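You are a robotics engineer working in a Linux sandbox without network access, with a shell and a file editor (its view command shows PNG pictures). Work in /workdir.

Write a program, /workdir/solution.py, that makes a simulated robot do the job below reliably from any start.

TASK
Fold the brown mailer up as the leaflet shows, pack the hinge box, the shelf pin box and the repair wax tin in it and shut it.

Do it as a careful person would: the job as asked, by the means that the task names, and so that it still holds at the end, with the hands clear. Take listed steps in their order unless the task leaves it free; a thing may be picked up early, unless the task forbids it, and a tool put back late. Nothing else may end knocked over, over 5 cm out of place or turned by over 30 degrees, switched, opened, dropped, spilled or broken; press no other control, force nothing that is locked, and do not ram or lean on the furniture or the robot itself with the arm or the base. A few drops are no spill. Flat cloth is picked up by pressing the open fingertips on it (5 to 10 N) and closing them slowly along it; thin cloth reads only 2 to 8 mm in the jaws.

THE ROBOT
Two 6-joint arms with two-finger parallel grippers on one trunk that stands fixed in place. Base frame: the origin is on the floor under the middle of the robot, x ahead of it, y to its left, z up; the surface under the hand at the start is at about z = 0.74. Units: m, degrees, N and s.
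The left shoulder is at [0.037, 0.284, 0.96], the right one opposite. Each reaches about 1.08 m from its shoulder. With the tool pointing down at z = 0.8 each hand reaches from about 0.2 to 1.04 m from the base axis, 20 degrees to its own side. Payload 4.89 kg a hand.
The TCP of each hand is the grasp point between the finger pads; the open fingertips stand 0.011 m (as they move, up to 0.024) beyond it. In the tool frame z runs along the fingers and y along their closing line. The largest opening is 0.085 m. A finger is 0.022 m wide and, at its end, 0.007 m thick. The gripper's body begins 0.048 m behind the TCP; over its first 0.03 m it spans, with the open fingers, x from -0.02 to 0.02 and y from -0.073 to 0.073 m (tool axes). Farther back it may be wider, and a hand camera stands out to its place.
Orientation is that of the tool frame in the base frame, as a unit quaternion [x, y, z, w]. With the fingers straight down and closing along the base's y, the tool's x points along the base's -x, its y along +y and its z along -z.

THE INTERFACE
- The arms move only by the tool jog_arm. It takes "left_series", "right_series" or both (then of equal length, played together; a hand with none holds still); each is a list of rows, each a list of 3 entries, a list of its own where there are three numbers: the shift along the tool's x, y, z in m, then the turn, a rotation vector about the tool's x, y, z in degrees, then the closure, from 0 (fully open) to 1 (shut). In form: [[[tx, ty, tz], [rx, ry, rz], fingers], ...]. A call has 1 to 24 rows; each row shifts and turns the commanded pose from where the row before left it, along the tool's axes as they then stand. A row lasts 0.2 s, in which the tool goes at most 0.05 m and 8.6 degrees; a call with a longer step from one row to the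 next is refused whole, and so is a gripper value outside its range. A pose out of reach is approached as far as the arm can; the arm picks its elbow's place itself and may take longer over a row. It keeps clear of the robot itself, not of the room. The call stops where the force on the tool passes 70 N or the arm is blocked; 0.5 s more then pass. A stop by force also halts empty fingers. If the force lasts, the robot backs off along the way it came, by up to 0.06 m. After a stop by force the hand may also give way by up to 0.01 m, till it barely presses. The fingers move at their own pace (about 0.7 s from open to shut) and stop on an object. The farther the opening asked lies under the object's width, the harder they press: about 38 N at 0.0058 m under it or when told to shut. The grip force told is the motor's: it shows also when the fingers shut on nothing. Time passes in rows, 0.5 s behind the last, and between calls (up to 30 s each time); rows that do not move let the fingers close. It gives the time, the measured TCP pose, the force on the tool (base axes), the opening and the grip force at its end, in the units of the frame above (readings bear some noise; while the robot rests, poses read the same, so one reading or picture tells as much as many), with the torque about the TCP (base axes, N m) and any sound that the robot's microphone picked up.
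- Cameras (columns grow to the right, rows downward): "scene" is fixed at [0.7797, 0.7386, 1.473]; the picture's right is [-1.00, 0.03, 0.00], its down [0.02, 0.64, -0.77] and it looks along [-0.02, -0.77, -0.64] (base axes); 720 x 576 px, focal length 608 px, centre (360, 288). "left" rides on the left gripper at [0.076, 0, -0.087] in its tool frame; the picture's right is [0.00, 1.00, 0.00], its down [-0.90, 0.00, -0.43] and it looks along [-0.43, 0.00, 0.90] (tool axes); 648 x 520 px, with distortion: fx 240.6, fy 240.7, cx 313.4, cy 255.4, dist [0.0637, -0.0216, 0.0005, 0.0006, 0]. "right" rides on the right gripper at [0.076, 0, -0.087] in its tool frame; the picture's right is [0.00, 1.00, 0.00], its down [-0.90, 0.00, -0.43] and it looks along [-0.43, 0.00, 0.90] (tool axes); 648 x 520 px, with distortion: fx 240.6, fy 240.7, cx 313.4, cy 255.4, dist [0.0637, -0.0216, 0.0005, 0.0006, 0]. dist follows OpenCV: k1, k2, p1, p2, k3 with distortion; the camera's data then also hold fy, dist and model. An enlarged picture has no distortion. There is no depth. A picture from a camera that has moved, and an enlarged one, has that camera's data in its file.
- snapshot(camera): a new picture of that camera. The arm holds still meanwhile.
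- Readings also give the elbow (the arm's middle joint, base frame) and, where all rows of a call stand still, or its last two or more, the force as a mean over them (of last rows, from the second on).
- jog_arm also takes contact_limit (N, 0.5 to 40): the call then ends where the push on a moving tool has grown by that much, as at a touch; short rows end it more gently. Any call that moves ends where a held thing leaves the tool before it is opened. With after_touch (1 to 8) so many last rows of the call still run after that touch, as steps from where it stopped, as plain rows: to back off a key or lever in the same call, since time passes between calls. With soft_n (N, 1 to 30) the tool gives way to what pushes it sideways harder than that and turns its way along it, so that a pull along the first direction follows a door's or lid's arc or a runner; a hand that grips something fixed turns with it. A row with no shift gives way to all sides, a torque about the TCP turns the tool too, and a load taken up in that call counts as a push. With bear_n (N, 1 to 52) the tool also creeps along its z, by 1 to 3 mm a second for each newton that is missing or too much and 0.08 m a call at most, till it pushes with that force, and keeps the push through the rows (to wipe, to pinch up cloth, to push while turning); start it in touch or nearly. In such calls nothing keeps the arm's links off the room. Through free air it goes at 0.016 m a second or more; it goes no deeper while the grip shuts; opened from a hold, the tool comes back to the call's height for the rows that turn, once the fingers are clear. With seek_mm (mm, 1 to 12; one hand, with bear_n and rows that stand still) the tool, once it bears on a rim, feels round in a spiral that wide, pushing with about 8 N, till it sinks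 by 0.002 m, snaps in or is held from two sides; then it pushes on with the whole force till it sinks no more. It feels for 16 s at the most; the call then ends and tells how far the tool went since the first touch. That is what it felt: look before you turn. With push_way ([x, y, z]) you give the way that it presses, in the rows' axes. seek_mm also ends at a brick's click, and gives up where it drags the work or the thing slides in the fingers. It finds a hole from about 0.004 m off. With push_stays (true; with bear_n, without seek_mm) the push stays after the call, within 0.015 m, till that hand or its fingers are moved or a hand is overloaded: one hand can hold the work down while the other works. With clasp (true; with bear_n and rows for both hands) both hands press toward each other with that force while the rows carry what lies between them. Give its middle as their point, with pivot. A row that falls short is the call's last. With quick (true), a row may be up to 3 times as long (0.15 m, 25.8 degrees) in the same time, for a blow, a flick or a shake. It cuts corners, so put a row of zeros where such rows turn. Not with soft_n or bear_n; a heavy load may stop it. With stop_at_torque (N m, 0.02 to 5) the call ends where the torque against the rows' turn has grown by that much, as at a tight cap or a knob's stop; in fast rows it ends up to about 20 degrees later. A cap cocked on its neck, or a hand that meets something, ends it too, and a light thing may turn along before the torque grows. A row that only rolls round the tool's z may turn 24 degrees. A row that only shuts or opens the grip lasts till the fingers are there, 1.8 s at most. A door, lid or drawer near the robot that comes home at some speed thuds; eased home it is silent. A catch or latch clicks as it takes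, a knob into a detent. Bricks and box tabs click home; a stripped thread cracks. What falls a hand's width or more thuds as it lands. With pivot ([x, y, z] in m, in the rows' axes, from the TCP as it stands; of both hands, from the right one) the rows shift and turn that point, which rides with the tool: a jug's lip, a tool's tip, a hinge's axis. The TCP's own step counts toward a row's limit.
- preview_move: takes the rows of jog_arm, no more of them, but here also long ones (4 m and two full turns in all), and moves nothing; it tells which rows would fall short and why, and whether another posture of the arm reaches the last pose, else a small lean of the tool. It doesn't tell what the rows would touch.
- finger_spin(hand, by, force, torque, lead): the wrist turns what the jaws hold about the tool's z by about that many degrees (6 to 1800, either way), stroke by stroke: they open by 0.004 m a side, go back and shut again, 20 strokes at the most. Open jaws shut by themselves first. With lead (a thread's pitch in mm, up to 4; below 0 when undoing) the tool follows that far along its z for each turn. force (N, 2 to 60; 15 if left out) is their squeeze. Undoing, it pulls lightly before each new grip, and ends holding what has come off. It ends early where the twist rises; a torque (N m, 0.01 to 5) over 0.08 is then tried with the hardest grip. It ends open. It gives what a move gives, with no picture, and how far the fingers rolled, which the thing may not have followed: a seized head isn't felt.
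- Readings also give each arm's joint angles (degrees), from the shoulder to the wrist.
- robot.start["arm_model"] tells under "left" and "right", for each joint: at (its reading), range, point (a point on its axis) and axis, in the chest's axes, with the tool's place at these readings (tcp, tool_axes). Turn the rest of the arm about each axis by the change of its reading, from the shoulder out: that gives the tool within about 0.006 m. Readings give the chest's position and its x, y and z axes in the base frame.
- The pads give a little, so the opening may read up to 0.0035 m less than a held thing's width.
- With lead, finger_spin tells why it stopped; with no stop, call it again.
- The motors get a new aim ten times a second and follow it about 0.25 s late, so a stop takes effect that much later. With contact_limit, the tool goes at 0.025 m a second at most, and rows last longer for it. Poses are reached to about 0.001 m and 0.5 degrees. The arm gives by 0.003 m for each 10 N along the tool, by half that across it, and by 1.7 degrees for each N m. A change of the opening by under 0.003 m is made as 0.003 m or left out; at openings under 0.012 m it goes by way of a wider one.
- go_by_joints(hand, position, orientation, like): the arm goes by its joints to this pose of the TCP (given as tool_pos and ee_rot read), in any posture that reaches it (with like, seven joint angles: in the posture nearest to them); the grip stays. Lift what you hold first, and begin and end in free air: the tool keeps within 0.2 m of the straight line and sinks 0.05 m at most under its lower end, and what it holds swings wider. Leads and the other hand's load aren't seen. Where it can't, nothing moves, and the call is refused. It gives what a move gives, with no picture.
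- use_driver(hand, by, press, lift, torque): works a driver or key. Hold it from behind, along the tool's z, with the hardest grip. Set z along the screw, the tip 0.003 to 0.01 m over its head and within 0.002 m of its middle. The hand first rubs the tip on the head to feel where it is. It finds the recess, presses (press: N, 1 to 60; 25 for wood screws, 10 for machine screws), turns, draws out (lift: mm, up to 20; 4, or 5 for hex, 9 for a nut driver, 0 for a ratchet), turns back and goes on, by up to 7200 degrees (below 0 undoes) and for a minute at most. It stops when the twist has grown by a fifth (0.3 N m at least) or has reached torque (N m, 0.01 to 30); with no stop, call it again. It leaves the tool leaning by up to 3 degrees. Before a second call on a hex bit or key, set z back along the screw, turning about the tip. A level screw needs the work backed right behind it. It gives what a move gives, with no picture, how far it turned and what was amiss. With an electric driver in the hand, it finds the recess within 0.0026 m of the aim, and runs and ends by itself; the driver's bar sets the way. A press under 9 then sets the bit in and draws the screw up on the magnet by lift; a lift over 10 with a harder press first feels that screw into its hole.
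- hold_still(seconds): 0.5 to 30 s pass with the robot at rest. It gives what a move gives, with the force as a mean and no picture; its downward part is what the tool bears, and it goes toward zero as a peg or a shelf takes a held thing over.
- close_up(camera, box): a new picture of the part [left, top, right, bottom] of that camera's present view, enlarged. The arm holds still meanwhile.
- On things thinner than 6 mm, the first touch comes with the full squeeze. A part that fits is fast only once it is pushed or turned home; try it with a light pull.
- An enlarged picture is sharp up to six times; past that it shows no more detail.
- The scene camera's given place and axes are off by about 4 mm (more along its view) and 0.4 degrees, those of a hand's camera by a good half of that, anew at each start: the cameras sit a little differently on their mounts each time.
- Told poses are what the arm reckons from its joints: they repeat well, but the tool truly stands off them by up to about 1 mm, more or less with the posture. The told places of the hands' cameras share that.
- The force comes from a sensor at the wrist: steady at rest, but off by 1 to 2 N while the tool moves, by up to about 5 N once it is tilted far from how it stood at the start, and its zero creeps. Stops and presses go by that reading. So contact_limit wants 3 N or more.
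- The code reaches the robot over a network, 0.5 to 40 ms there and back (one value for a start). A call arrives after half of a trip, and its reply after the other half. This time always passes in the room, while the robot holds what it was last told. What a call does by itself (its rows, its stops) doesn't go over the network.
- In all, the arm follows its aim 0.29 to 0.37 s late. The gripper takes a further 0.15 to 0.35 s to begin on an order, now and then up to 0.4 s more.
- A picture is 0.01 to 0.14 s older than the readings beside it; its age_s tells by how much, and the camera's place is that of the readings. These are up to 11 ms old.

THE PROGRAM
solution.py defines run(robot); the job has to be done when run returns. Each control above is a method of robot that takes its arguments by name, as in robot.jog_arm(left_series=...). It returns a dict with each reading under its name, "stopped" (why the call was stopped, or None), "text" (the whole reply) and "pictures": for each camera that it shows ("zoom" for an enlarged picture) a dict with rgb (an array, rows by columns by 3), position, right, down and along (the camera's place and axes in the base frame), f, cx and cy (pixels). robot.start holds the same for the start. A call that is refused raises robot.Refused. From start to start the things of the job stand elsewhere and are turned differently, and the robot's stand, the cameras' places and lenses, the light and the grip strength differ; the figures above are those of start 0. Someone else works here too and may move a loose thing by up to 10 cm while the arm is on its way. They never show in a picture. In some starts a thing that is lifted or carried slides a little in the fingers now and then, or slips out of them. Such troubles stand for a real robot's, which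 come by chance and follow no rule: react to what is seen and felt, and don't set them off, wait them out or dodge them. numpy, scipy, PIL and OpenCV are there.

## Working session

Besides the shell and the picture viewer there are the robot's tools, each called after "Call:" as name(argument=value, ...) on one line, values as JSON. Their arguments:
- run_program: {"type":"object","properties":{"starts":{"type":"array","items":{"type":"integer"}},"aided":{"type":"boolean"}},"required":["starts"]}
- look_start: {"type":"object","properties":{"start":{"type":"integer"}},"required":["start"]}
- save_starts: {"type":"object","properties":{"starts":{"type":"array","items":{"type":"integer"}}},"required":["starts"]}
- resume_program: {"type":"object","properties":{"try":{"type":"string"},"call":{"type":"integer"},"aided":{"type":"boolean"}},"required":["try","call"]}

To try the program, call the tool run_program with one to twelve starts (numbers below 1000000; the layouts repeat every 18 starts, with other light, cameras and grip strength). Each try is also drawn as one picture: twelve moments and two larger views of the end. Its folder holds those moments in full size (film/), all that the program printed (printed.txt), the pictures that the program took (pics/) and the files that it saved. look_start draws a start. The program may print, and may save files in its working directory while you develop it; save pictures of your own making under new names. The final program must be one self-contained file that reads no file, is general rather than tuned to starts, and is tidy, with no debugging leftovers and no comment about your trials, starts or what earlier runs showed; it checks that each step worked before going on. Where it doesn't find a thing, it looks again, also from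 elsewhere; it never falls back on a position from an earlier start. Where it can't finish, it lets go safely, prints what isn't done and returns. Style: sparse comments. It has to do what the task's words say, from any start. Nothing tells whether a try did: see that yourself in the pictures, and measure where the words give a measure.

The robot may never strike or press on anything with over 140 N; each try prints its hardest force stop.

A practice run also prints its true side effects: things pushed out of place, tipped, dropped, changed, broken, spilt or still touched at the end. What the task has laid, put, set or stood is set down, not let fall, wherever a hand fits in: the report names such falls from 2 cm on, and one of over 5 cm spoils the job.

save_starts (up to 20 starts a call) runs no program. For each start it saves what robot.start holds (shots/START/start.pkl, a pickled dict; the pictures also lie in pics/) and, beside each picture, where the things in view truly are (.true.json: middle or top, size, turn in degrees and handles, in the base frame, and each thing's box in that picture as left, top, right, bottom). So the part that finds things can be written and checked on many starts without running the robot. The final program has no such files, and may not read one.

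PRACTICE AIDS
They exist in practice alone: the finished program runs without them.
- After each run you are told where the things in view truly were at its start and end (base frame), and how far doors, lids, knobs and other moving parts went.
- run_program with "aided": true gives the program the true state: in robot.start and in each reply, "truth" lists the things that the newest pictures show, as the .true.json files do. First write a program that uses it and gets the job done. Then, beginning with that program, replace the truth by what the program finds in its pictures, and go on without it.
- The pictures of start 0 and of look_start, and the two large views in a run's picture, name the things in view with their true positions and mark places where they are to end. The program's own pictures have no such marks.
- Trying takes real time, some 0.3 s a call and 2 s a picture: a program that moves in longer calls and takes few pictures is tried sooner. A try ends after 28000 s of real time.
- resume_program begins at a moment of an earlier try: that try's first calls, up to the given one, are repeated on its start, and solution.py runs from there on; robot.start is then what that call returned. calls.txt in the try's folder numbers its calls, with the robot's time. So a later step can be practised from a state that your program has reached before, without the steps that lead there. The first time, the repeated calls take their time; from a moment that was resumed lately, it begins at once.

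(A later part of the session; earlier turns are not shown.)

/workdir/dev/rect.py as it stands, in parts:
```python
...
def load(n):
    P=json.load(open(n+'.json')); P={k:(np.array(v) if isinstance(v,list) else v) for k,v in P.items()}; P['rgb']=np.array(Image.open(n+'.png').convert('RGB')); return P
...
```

```bash
cd /workdir; ls; ls dev; cat dev/lib.py; cat dev/b.sh
```

```text
__pycache__
dev
pics
runs
shots
solution.py
start0
b.sh
e1.py
e2.py
e3.py
e4.py
e5.py
e6.py
kin.py
lib.py
mont.py
rect.py
t1.py
top.py
import numpy as np, json, time
from PIL import Image
from scipy.spatial.transform import Rotation as Rot
np.set_printoptions(precision=4,suppress=True,linewidth=200)
def unit(v):
    v=np.asarray(v,float); return v/np.linalg.norm(v)
def rot(axis,deg): return Rot.from_rotvec(unit(axis)*np.radians(deg)).as_matrix()
def frame(z,x):
    z=unit(z); x=np.asarray(x,float); x=unit(x-z*(x@z)); return np.column_stack([x,np.cross(z,x),z])
DOWN=frame([0,0,-1],[-1,0,0])
SHORT={'left inner wall':'Li','left wall top':'Lt','left outer wall':'Lo','left front ear':'Lfe','left back ear':'Lbe','front wall':'F','right inner wall':'Ri','right wall top':'Rt','right outer wall':'Ro','right front ear':'Rfe','right back ear':'Rbe','back wall':'B','lid':'lid','left lid wing':'Lw','right lid wing':'Rw','tuck flap':'T'}
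def tr(r):
    o=[];m=''
    for t in r.get('truth',[]):
        n=t['name']
        if n=='brown mailer': m='M%s y%.0f t%.0f'%(t['centre'],t['yaw'],t['tilt'])
        elif 'now' in t and abs(t['now'])>=1: o.append('%s=%.0f'%(SHORT.get(n[13:],n),t['now']))
    return m+' '+' '.join(sorted(o))
class Bot:
    def __init__(s,robot):
        s.robot=robot; s.r=robot.start; s.n=0
        s.p={};s.R={};s.g={}
        for h in('left','right'):
            s.sync(h); s.g[h]=0.0 if s.r[h+'_width']>0.08 else float(np.clip(1-s.r[h+'_width']/0.085,0,1))
            if s.r[h+'_width']<0.005: s.g[h]=1.0
    def sync(s,h):
        s.p[h]=np.array(s.r[h+'_tool_pos'],float); s.R[h]=Rot.from_quat(s.r[h+'_ee_rot']).as_matrix()
    def rows(s,h,wps):
        p,R=s.p[h],s.R[h]; out=[]
        for q,Q,g in wps:
            out.append([(R.T@(q-p)).tolist(),np.degrees(Rot.from_matrix(R.T@Q).as_rotvec()).tolist(),float(g)]); p,R=q,Q
        return out
    def go(s,left=None,right=None,step=0.04,turn=7,free=False,**kw):
        """each hand: list of (p,R,g) with None = keep; lists of equal length"""
        W={h:w for h,w in(('left',left),('right',right)) if w is not None}
        W={h:([w] if isinstance(w,tuple) else w) for h,w in W.items()}
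        cur={h:(s.p[h],s.R[h],s.g[h]) for h in W}; path={h:[] for h in W}
        for i in range(max(len(w) for w in W.values())):
            nx={};n=1
            for h,w in W.items():
                a=w[min(i,len(w)-1)]; a=tuple(a)+(None,)*(3-len(a))
                nx[h]=tuple(cur[h][k] if a[k] is None else (np.asarray(a[k],float) if k<2 else a[k]) for k in range(3))
                n=max(n,int(np.ceil(np.linalg.norm(nx[h][0]-cur[h][0])/step-1e-6)),int(np.ceil(np.degrees(Rot.from_matrix(cur[h][1].T@nx[h][1]).magnitude())/turn-1e-6)))
            for h in W:
                rv=Rot.from_matrix(cur[h][1].T@nx[h][1]).as_rotvec()
                for k in range(1,n+1):
                    path[h].append((cur[h][0]+(nx[h][0]-cur[h][0])*k/n,cur[h][1]@Rot.from_rotvec(rv*k/n).as_matrix(),nx[h][2]))
            cur=nx
        N=len(next(iter(path.values())))
        for a in range(0,N,24):
            arg={h+'_series':s.rows(h,path[h][a:a+24]) for h in W}
            s.r=s.robot.jog_arm(**arg,**kw); s.n+=1
            for h in W:
                s.p[h],s.R[h],s.g[h]=path[h][a:a+24][-1]
                e=np.array(s.r[h+'_tool_pos'])-s.p[h]
                if (s.r['stopped'] and 'as was asked' not in s.r['stopped']) or (np.linalg.norm(e)>0.008 and not s.r['stopped']): print('  !',s.n,h,s.r['stopped'],e)
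                if s.r['stopped'] or free or np.linalg.norm(e)>0.015: s.sync(h)
            if s.r['stopped']: break
        return s.r
    def st(s,h): return '%s p%s F%s w%.4f'%(h[0],np.array(s.r[h+'_tool_pos']),np.array(s.r[h+'_contact_force']),s.r[h+'_width'])
    def save(s,r,name,k):
        p=r['pictures'][k]
        Image.fromarray(p['rgb']).save(name+'.png')
        json.dump({a:(np.asarray(b).tolist()) for a,b in p.items() if a!='rgb'},open(name+'.json','w'))
    def look(s,name,c=None,half=0.22,cam='scene'):
        if cam=='scene' and c is not None:
            P=s.robot.start['pictures'].get('scene') or SCENE
            d=np.asarray(c)-P['position']; z=d@P['along']
            x=P['cx']+P['f']*(d@P['right'])/z; y=P['cy']+P['f']*(d@P['down'])/z; w=P['f']*half/z
            r=s.robot.close_up(camera='scene',box=[int(max(0,x-w)),int(max(0,y-w*.8)),int(min(720,x+w)),int(min(576,y+w*.8))]); s.save(r,name,'zoom')
        else:
            r=s.robot.snapshot(camera=cam); s.save(r,name,cam)
        s.n+=1; s.r=r
        print('[%d %s]'%(s.n,name),tr(r)); return r
SCENE=dict(position=np.array([0.7797,0.7386,1.473]),right=np.array([-0.9996,0.0266,0.0]),down=np.array([0.0169,0.6357,-0.7717]),along=np.array([-0.0206,-0.7715,-0.6359]),f=607.7,cx=360,cy=288)

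TIP=0.024
class Frame:
    def __init__(s,c,yaw): s.c=np.array([c[0],c[1],0.74]); s.R=rot([0,0,1],yaw)
    def P(s,u,v,w): return s.c+s.R@np.array([u,v,w])/1000
    def tip(s,p,R,g=1):
        R=s.R@R; return (s.P(*p)-TIP*R[:,2],R,g)
def truthframe(r):
    t=[t for t in r['truth'] if t['name']=='brown mailer'][0]; return Frame(t['centre'],t['yaw']+90)
def low(R): return 11*abs(R[2,0])+7*abs(R[2,1])
def F(b,h): return np.array(b.r[h+'_contact_force'])
def ang(r,n):
    for t in r['truth']:
        if SHORT.get(t['name'][13:])==n: return t['now']
def press(b,h,M,u,v,R,f=18):
    z=3+low(R)
    b.go(**{h:M.tip((u,v,z+5),R)},free=True); f0=F(b,h)
    b.go(**{h:M.tip((u,v,z-8),R)},step=0.003,contact_limit=4)
    for i in range(3):
        e=f-(F(b,h)-f0)[2]
        if abs(e)<2: break
        b.go(**{h:(b.p[h]-[0,0,np.clip(e/2500,-.005,.006)],)})
    print('press',b.st(h))
def press(b,h,M,u,v,R,f=18,g=1):
    z=3+low(R)
    b.go(**{h:M.tip((u,v,z+3),R,g)},free=True)
    b.r=b.robot.jog_arm(**{h+'_series':[[[0,0,0],[0,0,0],g]]*6},bear_n=f,push_stays=True,push_way=(b.R[h].T@[0,0,-1]).tolist()); b.n+=1; b.sync(h)
    print('press',b.st(h))
def tipcam(b,h,name,w=110):
    r=b.robot.close_up(camera=h,box=[313-w,int(290-w*.8),313+w,int(290+w*.8)]); b.save(r,name,'zoom'); b.n+=1
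def against(M,pt,n,R,g=1):
    """tip pose so that the nearest tip corner touches the plane (pt,n) near pt"""
    off=11*abs(n@R[:,0])+7*abs(n@R[:,1]); return M.tip(np.asarray(pt)+n*off,R,g)
def panel(M,h,axis,d0,a,r,R,clear=0):
    d=rot(axis,a)@np.asarray(d0,float); n=-np.cross(axis,d)
    return against(M,np.asarray(h)+d*r+n*(1.5+clear),n,R)
def tool(az,tilt,cam):
    a=np.array([np.sin(np.radians(tilt))*np.cos(np.radians(az)),np.sin(np.radians(tilt))*np.sin(np.radians(az)),np.cos(np.radians(tilt))])
    return frame(-a,cam)
#!/bin/bash
cd /workdir/dev; cat lib.py "$@" > ../solution.py; python3 -m py_compile ../solution.py
```

```bash
cd /workdir; cat dev/kin.py; cat dev/mont.py; cat dev/rect.py; cat dev/t1.py
```

```text
import numpy as np, pickle
from scipy.spatial.transform import Rotation as Rot
from PIL import Image, ImageDraw
AM=pickle.load(open('/workdir/shots/0/start.pkl','rb'))['arm_model']
J=[0,1,3,4,5,6]
class Kin:
    def __init__(s,h):
        m=AM[h]; s.at=np.array(m['at'])[J]; s.rng=np.array(m['range'])[J]
        s.pt=np.array(m['point'])[J]+[0,0,0.96]; s.ax=np.array(m['axis'])[J]; s.ax/=np.linalg.norm(s.ax,axis=1)[:,None]
        s.tcp=np.array(m['tcp'])+[0,0,0.96]; s.R0=Rot.from_matrix(np.array(m['tool_axes']).T).as_matrix(); s.q=s.at.copy()
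    def fk(s,q):
        R=np.eye(3); t=np.zeros(3); P=[];A=[]
        for i in range(6):
            p=R@s.pt[i]+t; a=R@s.ax[i]; P.append(p);A.append(a)
            Q=Rot.from_rotvec(a*np.radians(q[i]-s.at[i])).as_matrix(); R=Q@R; t=Q@(t-p)+p
        return R@s.tcp+t,R@s.R0,np.array(P),np.array(A)
    def ik(s,p,R,it=40):
        q=s.q.copy()
        for _ in range(it):
            x,Q,P,A=s.fk(q); e=np.r_[p-x,0.3*Rot.from_matrix(R@Q.T).as_rotvec()]
            if np.linalg.norm(e)<2e-5: break
            Jm=np.vstack([np.cross(A,x-P).T,0.3*A.T]); d=np.degrees(Jm.T@np.linalg.solve(Jm@Jm.T+1e-5*np.eye(6),e))
            q=np.clip(q+d*min(1,15/np.abs(d).max()),s.rng[:,0],s.rng[:,1])
        s.q=q; return np.linalg.norm(e)
    def capsules(s):
        x,R,P,A=s.fk(s.q); z=R[:,2]; wc=x-0.242*z
        a1=(P[4]-P[3]); a1/=np.linalg.norm(a1); a2=(wc-P[4]); a2/=np.linalg.norm(a2)
        return {'upper':(P[1]+(P[1]-P[0])*0,P[2]+ (P[1]-P[0])*0+(P[4]-P[3]),0.058),'fore':(P[2],P[3],0.042),'w1':(P[3]-0.015*a1,P[4],0.042),'w2':(P[4]-0.02*a2,wc,0.042),'w3':(wc-0.02*z,x-0.11*z,0.042)}
def ext(w): return 11+(np.sqrt(57.15**2-(w/2-4.9)**2)-43.0)*13/13.9
def gripper_boxes(g):
    """hexahedra in the tool frame, mm, origin at TCP"""
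    w=85*(1-g); a=w/2; e=ext(w); out=[]
    def seg(z0,y0,z1,y1,x0,x1,sg):
        return np.array([[sx*x,sg*y,z] for z,ys,x in((z0,y0,x0),(z1,y1,x1)) for sx in(-1,1) for y in ys])
    ko=np.interp(a,[0,42.5],[61,69]); kz=np.interp(a,[0,42.5],[-64,-86])
    for sg in(-1,1):
        out.append(seg(e,(a,a+7),e-18,(a,a+8),11,11,sg))
        out.append(seg(e-18,(a,a+8),e-38,(a,a+17),11,12,sg))
        out.append(seg(e-38,(a+2,a+17),e-50,(a+2,a+32),15,19.5,sg))
        out.append(seg(e-50,(a+2,a+32),kz,(10,ko),19.5,19.5,sg))
        out.append(seg(kz,(10,ko),-95,(10,45),19.5,19.5,sg))
    def box(lo,hi): return np.array([[x,y,z] for z in(hi[2],lo[2]) for x in(lo[0],hi[0]) for y in(lo[1],hi[1])])
    out.append(box((-20,-30,-78),(20,30,-48))); out.append(box((-33,-37,-125),(33,37,-78)))
    c=box((-14,-22,-28),(14,22,2))@Rot.from_rotvec([0,-np.radians(25.5),0]).as_matrix().T+[76,0,-87]; out.append(c)
    out.append(box((35,-6,-128),(75,6,-108))); out.append(box((-58,-20,-150),(-33,20,-105)))
    return out
def hexpts(H,n=5):
    t=np.linspace(0,1,n); a,b,c=[m.ravel() for m in np.meshgrid(t,t,t)]; keep=(a%1==0)|(b%1==0)|(c%1==0); a,b,c=a[keep],b[keep],c[keep]
    W=np.stack([(a if i&4 else 1-a)*(b if i&2 else 1-b)*(c if i&1 else 1-c) for i in range(8)],1); return W@H
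_c={}
def gripper_pts(g):
    k=round(g,2)
    if k not in _c:
        L=[hexpts(H,7) for H in gripper_boxes(k)]; _c[k]=(np.vstack(L),np.concatenate([[i]*len(l) for i,l in enumerate(L)]))
    return _c[k]
def rot(axis,deg): return Rot.from_rotvec(np.asarray(axis,float)*np.radians(deg)).as_matrix()
def panels():
    P={'base':(None,None,None,[(-54,-93),(54,-93),(54,93),(-54,93)]),
       'F':('base',(-54,0),(0,1,0),[(-54,-90),(-121,-90),(-121,90),(-54,90)]),
       'B':('base',(54,0),(0,-1,0),[(54,-90),(121,-90),(121,90),(54,90)]),
       'lid':('B',(121,0),(0,-1,0),[(121,-82),(226,-82),(226,82),(121,82)]),
       'T':('lid',(226,0),(0,-1,0),[(226,-77),(270,-77),(282,-71),(286,-60),(286,60),(282,71),(270,77),(226,77)])}
    for n,s in(('L',1),('R',-1)):
        ax=(s,0,0); f=lambda L:[(u,s*v) for u,v in L]
        P[n+'o']=('base',(0,s*93),ax,f([(-55.5,93),(-55.5,160),(55.5,160),(55.5,93)]))
        P[n+'t']=(n+'o',(0,s*160),ax,f([(-52,160),(-52,167),(52,167),(52,160)]))
        P[n+'i']=(n+'t',(0,s*167),ax,f([(-52,167),(-48.5,231),(48.5,231),(52,167)]))
        ear=[(56,90),(56,135),(59,138),(105,138),(118,116),(120,90)]
        P[n+'be']=('B',(0,s*90),ax,f(ear)); P[n+'fe']=('F',(0,s*90),ax,f([(-u,v) for u,v in ear]))
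        P[n+'w']=('lid',(0,s*82),ax,f([(122,82),(131,104),(146,122),(165,138),(197,138),(218,82)]))
    return P
PAN=panels()
def mailer(ang):
    T={}
    for n,(par,h,ax,poly) in PAN.items():
        if par is None: T[n]=(np.eye(3),np.zeros(3)); continue
        R,t=T[par]; Q=rot(ax,ang.get(n,0)); h=np.array([*h,1.5]); T[n]=(R@Q,R@(h-Q@h)+t)
    return T
def panel_dist(n,T,X):
    R,t=T[n]; L=(X-t)@R; poly=np.array(PAN[n][3],float); q=L[:,:2]
    d=np.full(len(X),1e9); sg=[]
    for a,b in zip(poly,np.roll(poly,-1,0)):
        e=b-a; k=np.clip((q-a)@e/(e@e),0,1); d=np.minimum(d,np.linalg.norm(q-a-k[:,None]*e,axis=1)); sg.append(e[0]*(q-a)[:,1]-e[1]*(q-a)[:,0]>0)
    sg=np.array(sg); d[sg.all(0)|(~sg).all(0)]=0
    return np.hypot(d,np.maximum(np.abs(L[:,2]-1.5)-1.5,0))
def segdist(a,b,X):
    e=b-a; k=np.clip((X-a)@e/(e@e),0,1); return np.linalg.norm(X-a-k[:,None]*e,axis=1)
def render(items,name,views=((200,25),(270,5),(180,89)),c=(0,0,80),sc=1.0,S=(620,560)):
    W=Image.new('RGB',(S[0]*len(views),S[1]),'white')
    for i,(az,el) in enumerate(views):
        im=Image.new('RGB',S,'white'); D=ImageDraw.Draw(im); az,el=np.radians([az,el])
        v=np.array([np.cos(az)*np.cos(el),np.sin(az)*np.cos(el),np.sin(el)]); r=np.array([-np.sin(az),np.cos(az),0]); u=np.cross(v,r)
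        for poly,col in sorted(items,key=lambda x:x[0].mean(0)@v+(-1e3 if x[0][:,2].max()<3.1 else 0)):
            n=np.cross(poly[1]-poly[0],poly[2]-poly[0]); n=n/(np.linalg.norm(n)+1e-9); k=0.65+0.35*abs(n@np.array([.3,.5,.8]))
            D.polygon([(S[0]/2+sc*(p-c)@r,S[1]/2-sc*(p-c)@u) for p in poly],fill=tuple(int(x*k) for x in col),outline=(40,40,40))
        W.paste(im,(S[0]*i,0))
    W.save(name)
FACES=[(0,1,3,2),(4,5,7,6),(0,1,5,4),(2,3,7,6),(0,2,6,4),(1,3,7,5)]
def scene_items(ang,hands,kins,c):
    it=[];T=mailer(ang)
    for n in PAN: it.append((np.array([[*p,1.5] for p in PAN[n][3]])@T[n][0].T+T[n][1],(215,170,110)))
    for h,(p,R,g) in hands.items():
        col=(110,150,230) if h=='left' else (120,210,130)
        for H in gripper_boxes(g):
            X=H@R.T+(p-c)*1000
            it+=[(X[list(f)],col) for f in FACES]
        for k,(a,b,r) in kins[h].capsules().items():
            if k=='upper': continue
            a,b=(a-c)*1000,(b-c)*1000; e=(b-a)/np.linalg.norm(b-a); a=a-e*(r*700 if k!='fore' else 0); x=np.cross(e,[.3,.5,.81]); x/=np.linalg.norm(x); y=np.cross(e,x)
            ring=np.array([r*1000*(x*np.cos(t)+y*np.sin(t)) for t in np.linspace(0,2*np.pi,9)])
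            it+=[(np.array([a+ring[i],a+ring[i+1],b+ring[i+1],b+ring[i]]),col) for i in range(8)]+[(a+ring[:8],col),(b+ring[:8],col)]
    return it
def clearance(ang,hands,kins,c):
    """min distances in mm: hand bodies (not the pads) to panels, table and the other hand"""
    from scipy.spatial import cKDTree
    T=mailer(ang); out={}; pts={}
    for h,(p,R,g) in hands.items():
        X,idx=gripper_pts(g); X=X@R.T+(p-c)*1000; pts[h]=X; pad=np.isin(idx,(0,5))
        for n in PAN:
            d=panel_dist(n,T,X); out[h[0],n,'body']=d[~pad].min(); out[h[0],n,'pad']=d[pad].min()
        out[h[0],'table','body']=X[~pad,2].min()
        caps=kins[h].capsules()
        out[h[0],'table','arm']=min((min(a[2],b[2])-r-0.74)*1000 for k,(a,b,r) in caps.items())
        PP=np.vstack([np.array([[*q,1.5] for q in PAN[n][3]])@T[n][0].T+T[n][1] for n in PAN])/1000+c
        out[h[0],'card','arm']=min((segdist(a,b,PP).min()-r)*1000 for k,(a,b,r) in caps.items())
        out[h[0],'self','fore']=(segdist(*caps['fore'][:2],X/1000+c).min()-0.042)*1000
    if len(hands)==2:
        d=cKDTree(pts['left']).query(pts['right'])[0].min()
        for h,o in(('left','right'),('right','left')):
            for a,b,r in kins[h].capsules().values():
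                d=min(d,(segdist(a,b,pts[o]/1000+c).min()-r)*1000)
                for a2,b2,r2 in kins[o].capsules().values(): d=min(d,(segdist(a,b,np.linspace(a2,b2,12)).min()-r-r2)*1000)
        out['both','hands','']=d
    return out
import sys,glob,os
from PIL import Image,ImageDraw
d=sorted(glob.glob('/workdir/runs/*'),key=os.path.getmtime)[-1]
a=sys.argv[1:]
if a and a[0].startswith('runs/'): d='/workdir/'+a.pop(0)
cols=3; sc=1.0
while a and a[0][0]=='-':
    o=a.pop(0)
    if o[1]=='c': cols=int(o[2:])
    if o[1]=='s': sc=float(o[2:])
fs=[f for p in (a or ['*']) for f in sorted(glob.glob(f'{d}/{p}.png')) if not f.endswith('film.png')]
w,h=int(648*sc),int(520*sc)
cols=min(cols,len(fs))
W=Image.new('RGB',(w*cols,h*((len(fs)+cols-1)//cols)))
for i,f in enumerate(fs):
    m=Image.open(f).convert('RGB'); m.thumbnail((w,h)); ImageDraw.Draw(m).text((4,4),os.path.basename(f),fill=(255,255,0)); W.paste(m,((i%cols)*w,(i//cols)*h))
W.save('/tmp/m.png'); print(d,len(fs))
import numpy as np, json, cv2
from PIL import Image
def load(n):
    P=json.load(open(n+'.json')); P={k:(np.array(v) if isinstance(v,list) else v) for k,v in P.items()}; P['rgb']=np.array(Image.open(n+'.png').convert('RGB')); return P
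def project(P,X):
    d=X-P['position']; z=d@P['along']; x=d@P['right']/z; y=d@P['down']/z
    if 'dist' in P:
        k1,k2,p1,p2,k3=P['dist']; r2=x*x+y*y; k=1+k1*r2+k2*r2*r2+k3*r2**3
        x,y=x*k+2*p1*x*y+p2*(r2+2*x*x), y*k+p1*(r2+2*y*y)+2*p2*x*y
    return P['cx']+P['f']*x, P['cy']+P.get('fy',P['f'])*y
def rectify(P,c,us,vs,z):
    U,V=np.meshgrid(us,vs,indexing='ij'); X=np.stack([c[0]+U,c[1]+V,U*0+z],-1)
    x,y=project(P,X); return cv2.remap(P['rgb'],(x-0.5).astype('f4'),(y-0.5).astype('f4'),cv2.INTER_CUBIC)
if __name__=='__main__':
    us=np.arange(0.30,-0.14,-0.0004); vs=np.arange(0.02,-0.25,-0.0004)
    out=[]
    for n in ['../runs/004_start0/tz','../runs/002_start0/a']:
        im=rectify(load(n),(0.6945,-0.069),us,vs,0.743).copy()
        for u in np.arange(-0.12,0.30,0.02):
            r=int(round((0.30-u)/0.0004)); im[r,::4]=(255,0,0); cv2.putText(im,'%d'%round(u*1000),(0,r),0,0.4,(0,0,255))
        for v in np.arange(0,-0.25,-0.02):
            r=int(round((0.02-v)/0.0004)); im[::4,r]=(255,0,0); cv2.putText(im,'%d'%round(-v*1000),(r,10),0,0.4,(0,0,255))
        out.append(im)
    Image.fromarray(np.hstack(out)).save('/tmp/m.png')
from kin import *
np.set_printoptions(precision=0,suppress=True,linewidth=200)
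def tool(az,tilt,cam):
    a=np.array([np.sin(np.radians(tilt))*np.cos(np.radians(az)),np.sin(np.radians(tilt))*np.sin(np.radians(az)),np.cos(np.radians(tilt))])
    z=-a; x=np.asarray(cam,float); x=x-z*(x@z); x/=np.linalg.norm(x); return np.column_stack([x,np.cross(z,x),z])
def reach(h,c,p,R,g=1):
    k=Kin(h); x0,R0=k.fk(k.q)[:2]; x=c+np.array(p)/1000-R[:,2]*ext(85*(1-g))/1000; rv=Rot.from_matrix(R@R0.T).as_rotvec()
    for t in np.linspace(0,1,15): e=k.ik(x0+(x-x0)*t,Rot.from_rotvec(rv*t).as_matrix()@R0)
    return k,e,(x,R,g)
if __name__=='__main__':
  for c in ([0.665,0,0.74],[0.725,0.16,0.74],[0.725,-0.07,0.74]):
    c=np.array(c); print(c*1000)
    for name,h,p,R in [('holdB','left',(-40,72,12),tool(120,60,(0,0,1))),('holdB2','left',(-40,72,12),tool(120,60,(-1,0,0))),('holdF','left',(25,60,10),tool(90,55,(-1,0,0))),
        ('tuckedge','right',(245,-85,0),tool(-90,5,(-1,0,0))),('tuckedge','right',(245,-85,0),tool(-170,30,(-1,0,0))),('under','right',(190,-70,30),tool(-90,60,(-1,0,0))),('behind','right',(70,-60,110),tool(-70,60,(-1,0,0))),('behind','right',(70,-60,110),tool(-60,50,(0,0,1))),('behind','right',(70,-60,110),tool(-70,40,(1,0,0)))]:
        k,e,pose=reach(h,c,p,R); cl=clearance({},{h:pose},{h:k},c)
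        print('  ',name,'err %.4f'%e,k.q,'table %.0f %.0f self %.0f'%(cl[h[0],'table','arm'],cl[h[0],'table','body'],cl[h[0],'self','fore']))
```

View /workdir/start0/pics/000_scene.png

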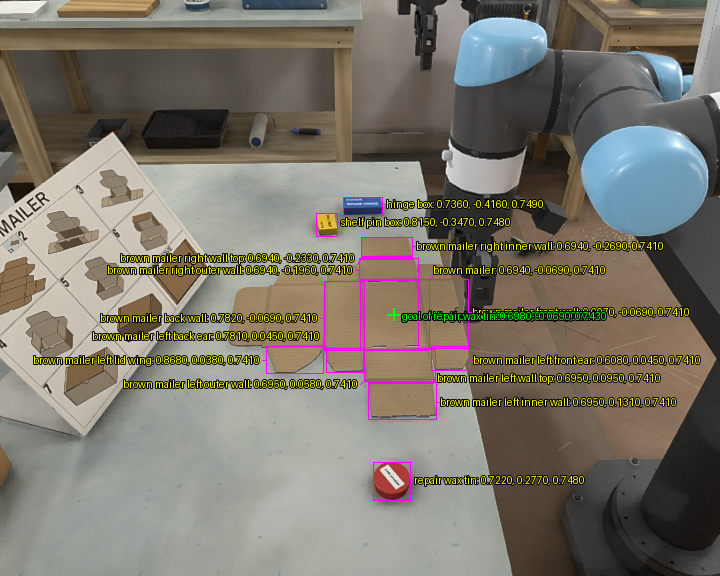

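```bash
cd /workdir; cat dev/e4.py; echo ------; cat dev/e5.py; echo ------; cat dev/e6.py; ls runs runs/002_start0 runs/004_start0; cat dev/top.py; nproc; free -g
```

```text
def run(robot):
    b=Bot(robot); M=Frame([0.6945,-0.069],0)
    RL=rot([1,0,0],-25)@DOWN
    b.go(left=M.tip((33,10,60),RL),right=M.tip((-150,-50,100),DOWN),free=True)
    press(b,'left',M,33,10,RL,32)
    def s(): return '%s LF%.0f %s'%(F(b,'right')-f0,F(b,'left')[2],' '.join('%s %.1f'%(n,ang(b.r,n) or 0) for n in ('F','Lfe','Rfe')))
    def RR(a): return rot([0,1,0],np.interp(a,[0,60,130,180],[-70,-70,-35,-20]))@rot([1,0,0],20)@DOWN
    def P(a,r=55,c=0): return panel(M,(-54,-45,1.5),(0,1,0),(-1,0,0),a,r,RR(a),c)
    b.go(right=[M.tip((-160,-45,40),RR(0)),M.tip((-150,-45,-16),RR(0)),M.tip((-124,-45,-16),RR(0))],free=True); f0=F(b,'right')
    b.go(right=[M.tip((-124,-45,0),RR(0)),P(20,62)],step=0.004); print(s())
    cur=20
    def to(a):
        nonlocal cur
        b.go(right=[P(x) for x in np.linspace(cur,a,int(abs(a-cur)/5)+2)[1:]],step=0.01); cur=a; print(a,s())
    for a in (138,55): to(a)
    to(138); b.r=robot.hold_still(seconds=30); print(s()); to(55)
    to(138); b.r=robot.hold_still(seconds=30); b.r=robot.hold_still(seconds=30); print(s()); to(55)
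    for a in (138,55)*4: to(a)
    for a in (146,60,146,60): to(a)
    to(146); b.r=robot.hold_still(seconds=30); print(s()); to(60)
    for a in (154,65,154,65,160,70): to(a)
------
def run(robot):
    b=Bot(robot); M=Frame([0.6945,-0.069],0)
    def s(h='left'): return '%s F%s %s'%((np.array(b.r[h+'_tool_pos'])-M.c)*1000,F(b,h)-f0,tr(b.r))
    for name,R,g,dz in [('closed',DOWN,1,0),('open',DOWN,0,-13),('tilt',rot([1,0,0],-25)@DOWN,1,0),('tiltx',rot([0,1,0],-20)@DOWN,1,0)]:
        M=truthframe(b.r); print(name)
        b.go(left=M.tip((0,0,40),R,g),free=True)
        b.go(left=M.tip((0,0,3+low(R)+dz+3),R,g),free=True); f0=F(b,'left')
        b.go(left=(b.p['left']-[0,0,0.008],)); print(s())
        b.go(left=(b.p['left']+[0,0.015,0],),step=0.005); print(s())
        b.go(left=(b.p['left']+[0.015,0,0],),step=0.005); print(s())
        if g==0:
            b.go(left=(None,rot([0,0,1],10)@b.R['left']),turn=3); print(s())
            b.go(left=(None,rot([0,0,1],-10)@b.R['left']),turn=3); print(s())
        b.go(left=(b.p['left']+[0,0,0.03],),step=0.01); print(s())
    # fingertips on the bare table
    for name,R,g,dz in [('closed',DOWN,1,0),('open',DOWN,0,-13),('tilt',rot([1,0,0],-25)@DOWN,1,0)]:
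        print(name)
        b.go(left=M.tip((110,220,60),R,g),free=True)
        b.go(left=M.tip((110,220,low(R)+dz+3),R,g),free=True); f0=F(b,'left')
        b.go(left=(b.p['left']-[0,0,0.008],)); print(s())
        b.go(left=(b.p['left']+[0,0.015,0],),step=0.005); print(s())
        b.go(left=(b.p['left']-[0,0.03,0],),step=0.005); print(s())
        b.go(left=(b.p['left']+[0,0,0.03],),step=0.01)
------
def run(robot):
    b=Bot(robot); M=Frame([0.6945,-0.069],0)
    def s(h='right'): return '%s F%s %s'%(((np.array(b.r[h+'_tool_pos'])+TIP*b.R[h][:,2]-M.c)*1000).round(1),F(b,h)-f0,tr(b.r))
    RL=tool(90,25,(-1,0,0))
    RR=tool(-90,0,(0,1,0))
    b.go(left=M.tip((0,-10,60),RL),right=M.tip((0,-255,60),RR),free=True)
    press(b,'left',M,0,-10,RL,25)
    # right chain, narrow side, bear
    b.go(right=M.tip((0,-248,5),RR),free=True); f0=F(b,'right')
    b.go(right=M.tip((0,-248,-1.5),RR)); print(s())
    b.go(right=M.tip((0,-240.5,-1.5),RR),step=0.003); print(s())
    def P(a,t,r=138):
        R=tool(-90,t,(0,1,0.5)); e=np.array([0,-93-r*np.cos(np.radians(a)),r*np.sin(np.radians(a))])
        return M.tip(e-11*R[:,0],R)
    a0=0
    for a in (4,8,14,20,30,40):
        wp=[P(x,0) for x in np.linspace(a0,a,4)[1:]]
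        d=P(a0,0)[0]
        rows=[(w[0]-d+b.p['right'],w[1],1) for w in wp]
        b.go(right=rows,step=0.004,bear_n=4,push_way=(b.R['right'].T@[0,np.cos(np.radians(a)),-np.sin(np.radians(a))]).tolist()); b.sync('right'); a0=a; print(a,s())
    b.go(right=(b.p['right']+[0,-0.06,0],),step=0.01); print(s())
    b.look('a',M.P(0,-100,40),0.2)
    # seesaw
    b.go(left=M.tip((0,-10,40),RL),right=M.tip((100,-255,100),DOWN),free=True)
    M=truthframe(b.r)
    press(b,'left',M,0,-10,RL,10); b.go(left=(b.p['left']+[-0.025,0,0],),step=0.005); b.go(left=(b.p['left']+[0,0,0.03],),free=True)
    M=truthframe(b.r); print(tr(b.r))
    b.go(left=[M.tip((-112,35,30),DOWN),M.tip((-112,35,6),DOWN)],free=True); f0=F(b,'left')
    for w in (1,-1,-3,-6,-1,6):
        b.go(left=M.tip((-112,35,w),DOWN),step=0.002); print(s('left'))
runs:
002_start0
003_start0
004_start0
005_start0
006_start0
007_start0
008_start0
009_start0
010_start0
011_start0

runs/002_start0:
a.json
a.png
b.json
b.png
c.json
c.png
calls.txt
film
film.png
pics
printed.txt
solution.py

runs/004_start0:
calls.txt
film
film.png
pics
printed.txt
s.json
s.png
solution.py
tz.json
tz.png
tz0.json
tz0.png
tz1.json
tz1.png
tz2.json
tz2.png
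tz3.json
tz3.png
tz4.json
tz4.png
from rect import *
out=[]
us=np.arange(1.35,0.45,-0.003); vs=np.arange(0.7,-0.62,-0.003)
for s in range(18):
    im=None
    for c in ['scene']:
        P=load(f'../shots/{s}/pics/000_{c}'); im=rectify(P,(0,0),us,vs,0.74).copy()
    for u in np.arange(0.5,1.35,0.1):
        r=int(round((1.35-u)/0.003)); im[r,::5]=(255,0,0); cv2.putText(im,'%.1f'%u,(0,r),0,0.35,(255,255,0))
    for v in np.arange(-0.6,0.7,0.1):
        r=int(round((0.7-v)/0.003)); im[::(2 if abs(v)<.01 else 5),r]=(255,0,0)
    cv2.putText(im,str(s),(400,20),0,0.6,(0,255,0),2)
    out.append(im)
out+= [out[0]*0]*2
Image.fromarray(np.vstack([np.hstack(out[i*4:i*4+4]) for i in range(5)])).save('/tmp/m.png')
2
               total        used        free      shared  buff/cache   available
Mem:               3           0           3           0           0           3
Swap:              0           0           0
```

```bash
cd /workdir; python3 - <<'E'
import json,glob,pickle
import numpy as np
for s in range(18):
    f=glob.glob(f'shots/{s}/**/*scene*.true.json',recursive=True)
    T=json.load(open(f[0]))
    T=T if isinstance(T,list) else T.get('things',T)
    d=pickle.load(open(f'shots/{s}/start.pkl','rb'))
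    o=[]
    for t in T:
        if t['name'] in('brown mailer','hinge box','shelf pin box','repair wax tin'): o.append('%s %s y%.0f'%(t['name'][:5],np.round(t['centre'][:2],3),t['yaw']))
    print(s,' | '.join(o),np.round(d['left_tool_pos'],2),np.round(d['right_tool_pos'],2))
E
ls shots/0 shots/0/*
```

```text
0 brown [ 0.694 -0.069] y-90 | hinge [ 0.736 -0.416] y-179 | shelf [ 0.815 -0.347] y-83 | repai [0.722 0.277] y-57 [0.64 0.19 1.01] [ 0.62 -0.45  1.06]
1 brown [0.765 0.059] y-98 | hinge [ 0.708 -0.312] y-159 | shelf [ 0.829 -0.246] y-110 | repai [0.724 0.41 ] y-106 [0.58 0.19 1.  ] [ 0.66 -0.23  1.06]
2 brown [ 0.748 -0.052] y-65 | hinge [ 0.771 -0.334] y-112 | shelf [ 0.884 -0.322] y-120 | repai [0.782 0.356] y-122 [0.55 0.12 1.03] [ 0.6  -0.37  0.99]
3 brown [0.765 0.082] y-56 | hinge [ 0.722 -0.293] y91 | shelf [ 0.833 -0.335] y-65 | repai [0.726 0.361] y-69 [0.64 0.26 1.01] [ 0.66 -0.24  1.01]
4 brown [0.761 0.145] y-124 | hinge [ 0.75  -0.184] y131 | shelf [ 0.864 -0.168] y-58 | repai [0.785 0.487] y-115 [0.56 0.28 1.04] [ 0.53 -0.17  1.08]
5 brown [0.756 0.064] y-53 | hinge [ 0.722 -0.223] y-93 | shelf [ 0.81 -0.19] y-71 | repai [0.772 0.451] y-87 [0.61 0.28 0.99] [ 0.57 -0.18  0.99]
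6 brown [0.752 0.025] y-103 | hinge [ 0.727 -0.299] y-26 | shelf [ 0.854 -0.289] y-93 | repai [0.772 0.395] y-70 [0.67 0.3  1.03] [ 0.7  -0.38  1.01]
7 brown [0.767 0.144] y-121 | hinge [ 0.675 -0.21 ] y158 | shelf [ 0.803 -0.228] y-110 | repai [0.781 0.414] y-76 [0.58 0.31 0.98] [ 0.54 -0.14  1.05]
8 brown [0.759 0.026] y-120 | hinge [ 0.763 -0.322] y155 | shelf [ 0.887 -0.273] y-83 | repai [0.814 0.386] y-93 [0.51 0.23 1.07] [ 0.64 -0.34  1.04]
9 brown [0.73  0.034] y-68 | hinge [ 0.7   -0.248] y155 | shelf [ 0.836 -0.264] y-98 | repai [0.723 0.375] y-58 [0.63 0.29 1.08] [ 0.56 -0.22  1.05]
10 brown [0.75  0.065] y-101 | hinge [ 0.73 -0.24] y-95 | shelf [ 0.885 -0.269] y-71 | repai [0.769 0.367] y-94 [0.64 0.3  0.99] [ 0.62 -0.23  0.99]
11 brown [0.73  0.019] y-88 | hinge [ 0.714 -0.334] y-46 | shelf [ 0.849 -0.306] y-106 | repai [0.723 0.352] y-93 [0.64 0.3  1.03] [ 0.69 -0.33  1.07]
12 brown [ 0.761 -0.034] y-113 | hinge [ 0.72  -0.329] y80 | shelf [ 0.801 -0.32 ] y-103 | repai [0.784 0.372] y-115 [0.57 0.18 1.01] [ 0.65 -0.33  1.06]
13 brown [ 0.763 -0.03 ] y-125 | hinge [ 0.715 -0.341] y-145 | shelf [ 0.816 -0.347] y-78 | repai [0.757 0.265] y-56 [0.62 0.2  1.  ] [ 0.65 -0.45  1.01]
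14 brown [ 0.766 -0.057] y-76 | hinge [ 0.673 -0.356] y-101 | shelf [ 0.82  -0.344] y-92 | repai [0.739 0.365] y-58 [0.56 0.21 0.99] [ 0.68 -0.39  0.99]
15 brown [0.745 0.177] y-86 | hinge [ 0.71  -0.186] y33 | shelf [ 0.847 -0.217] y-115 | repai [0.744 0.463] y-105 [0.58 0.36 1.01] [ 0.59 -0.13  1.08]
16 brown [0.804 0.219] y-37 | hinge [ 0.721 -0.233] y-145 | shelf [ 0.876 -0.173] y-84 | repai [0.789 0.508] y-94 [0.53 0.35 1.06] [ 0.54 -0.16  1.  ]
17 brown [0.752 0.131] y-105 | hinge [ 0.722 -0.279] y-173 | shelf [ 0.852 -0.197] y-90 | repai [0.719 0.46 ] y-86 [0.56 0.36 1.06] [ 0.65 -0.28  0.98]
shots/0/start.pkl

shots/0:
pics
start.pkl

shots/0/pics:
000_left.json
000_left.png
000_left.true.json
000_right.json
000_right.png
000_right.true.json
000_scene.json
000_scene.png
000_scene.true.json
```

```bash
cd /workdir; python3 dev/mont.py -c2 runs/002_start0 a b c; python3 - <<'E'
import json
T=json.load(open('/workdir/shots/0/pics/000_scene.true.json'))
print(json.dumps(T)[:3500])
E
```

```text
/workdir/runs/011_start0 1
{"time_s": 0.0, "things": [{"name": "brown mailer", "centre": [0.694, -0.069, 0.741], "size": [0.186, 0.108, 0.003], "yaw": -90.0, "tilt": 0, "foot_top_z": [0.74, 0.743], "box": [360, 279, 429, 350]}, {"name": "hinge box", "centre": [0.736, -0.416, 0.749], "size": [0.085, 0.042, 0.019], "yaw": -179.0, "tilt": 0, "foot_top_z": [0.74, 0.759], "box": [343, 197, 382, 215]}, {"name": "brown mailer inside", "top": [0.698, -0.069, 0.743], "size": [0.142, 0.081], "yaw": -90.0}, {"name": "shelf pin box", "centre": [0.815, -0.347, 0.748], "size": [0.06, 0.038, 0.017], "yaw": -83.0, "tilt": 0, "foot_top_z": [0.74, 0.757], "box": [316, 213, 337, 236]}, {"name": "repair wax tin", "centre": [0.722, 0.277, 0.748], "size": [0.049, 0.049, 0.017], "yaw": -57.0, "tilt":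 0, "foot_top_z": [0.74, 0.757], "box": [373, 462, 410, 500]}, {"name": "brown mailer left inner wall", "centre": [0.695, 0.131, 0.741], "handles": [[0.695, 0.156, 0.741]], "moves": "turns", "axis": [1.0, 0.0, 0.0], "pivot": [0.695, 0.098, 0.741], "now": 0.0, "shut_open": [90.0, 0.0], "box": [368, 382, 436, 419]}, {"name": "brown mailer left wall top", "centre": [0.695, 0.095, 0.741], "moves": "turns", "axis": [1.0, 0.0, 0.0], "pivot": [0.695, 0.091, 0.741], "now": 0.0, "shut_open": [90.0, 0.0], "box": [368, 379, 433, 383]}, {"name": "brown mailer left outer wall", "centre": [0.695, 0.058, 0.741], "moves": "turns", "axis": [1.0, 0.0, 0.0], "pivot": [0.694, 0.024, 0.741], "now": -0.0, "shut_open": [90.0, 0.0], "box": [364, 349, 435, 381]}, {"name": "brown mailer left front ear", "centre": [0.608, 0.045, 0.741], "handles": [[0.612, 0.063, 0.741]], "moves": "turns", "axis": [1.0, 0.0, 0.0], "pivot": [0.606, 0.021, 0.741], "now": -0.0, "shut_open": [90.0, 0.0], "box": [431, 346, 469, 370]}, {"name": "brown mailer left back ear", "centre": [0.781, 0.045, 0.741], "handles": [[0.777, 0.063, 0.741]], "moves": "turns", "axis": [1.0, 0.0, 0.0], "pivot": [0.783, 0.021, 0.741], "now": 0.0, "shut_open": [90.0, 0.0], "box": [326, 348, 363, 372]}, {"name": "brown mailer front wall", "centre": [0.607, -0.069, 0.741], "moves": "turns", "axis": [0.0, 1.0, 0.0], "pivot": [0.64, -0.069, 0.741], "now": -0.0, "shut_open": [90.0, 0.0], "box": [418, 279, 468, 348]}, {"name": "brown mailer right inner wall", "centre": [0.694, -0.269, 0.741], "handles": [[0.694, -0.295, 0.741]], "moves": "turns", "axis": [-1.0, 0.0, 0.0], "pivot": [0.694, -0.236, 0.741], "now": 0.0, "shut_open": [90.0, 0.0], "box": [361, 237, 412, 257]}, {"name": "brown mailer left lid wing", "centre": [0.868, 0.038, 0.741], "handles":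 [[0.878, 0.063, 0.741]], "moves": "turns", "axis": [1.0, 0.0, 0.0], "pivot": [0.866, 0.013, 0.741], "now": 0.0, "shut_open": [90.0, 0.0], "box": [266, 346, 323, 373]}, {"name": "brown mailer right wall top", "centre": [0.694, -0.233, 0.741], "moves": "turns", "axis": [-1.0, 0.0, 0.0], "pivot": [0.694, -0.229, 0.741], "now": 0.0, "shut_open": [90.0, 0.0], "box": [361, 256, 412, 259]}, {"name": "brown mailer back wall", "centre": [0.782, -0.069, 0.741], "moves": "turns", "axis": [0.0, -1.0, 0.0], "pivot": [0.748, -0.069, 0.741], "now": -0.0, "shut_open": [90.0, 0.0], "box": [324, 281, 364, 350]}, {"name": "brown mailer right outer wall", "centre": [0.694, -0.196, 0.741], "moves": "turns", "axis": [-1.0, 0.0, 0.0], "pivot": [0.694, -0.162, 0.741], "now": -0.0, "shut_open": [90.0, 0.0], "box": [359, 258, 418, 280]}]}
```

View /tmp/m.png

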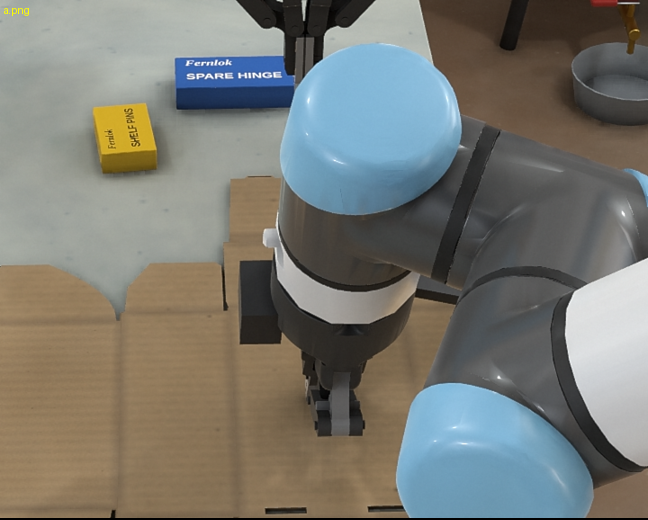

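```bash
cd /workdir; python3 dev/mont.py runs/002_start0 -c2 a b c
```

```text
/workdir/runs/002_start0 3
```

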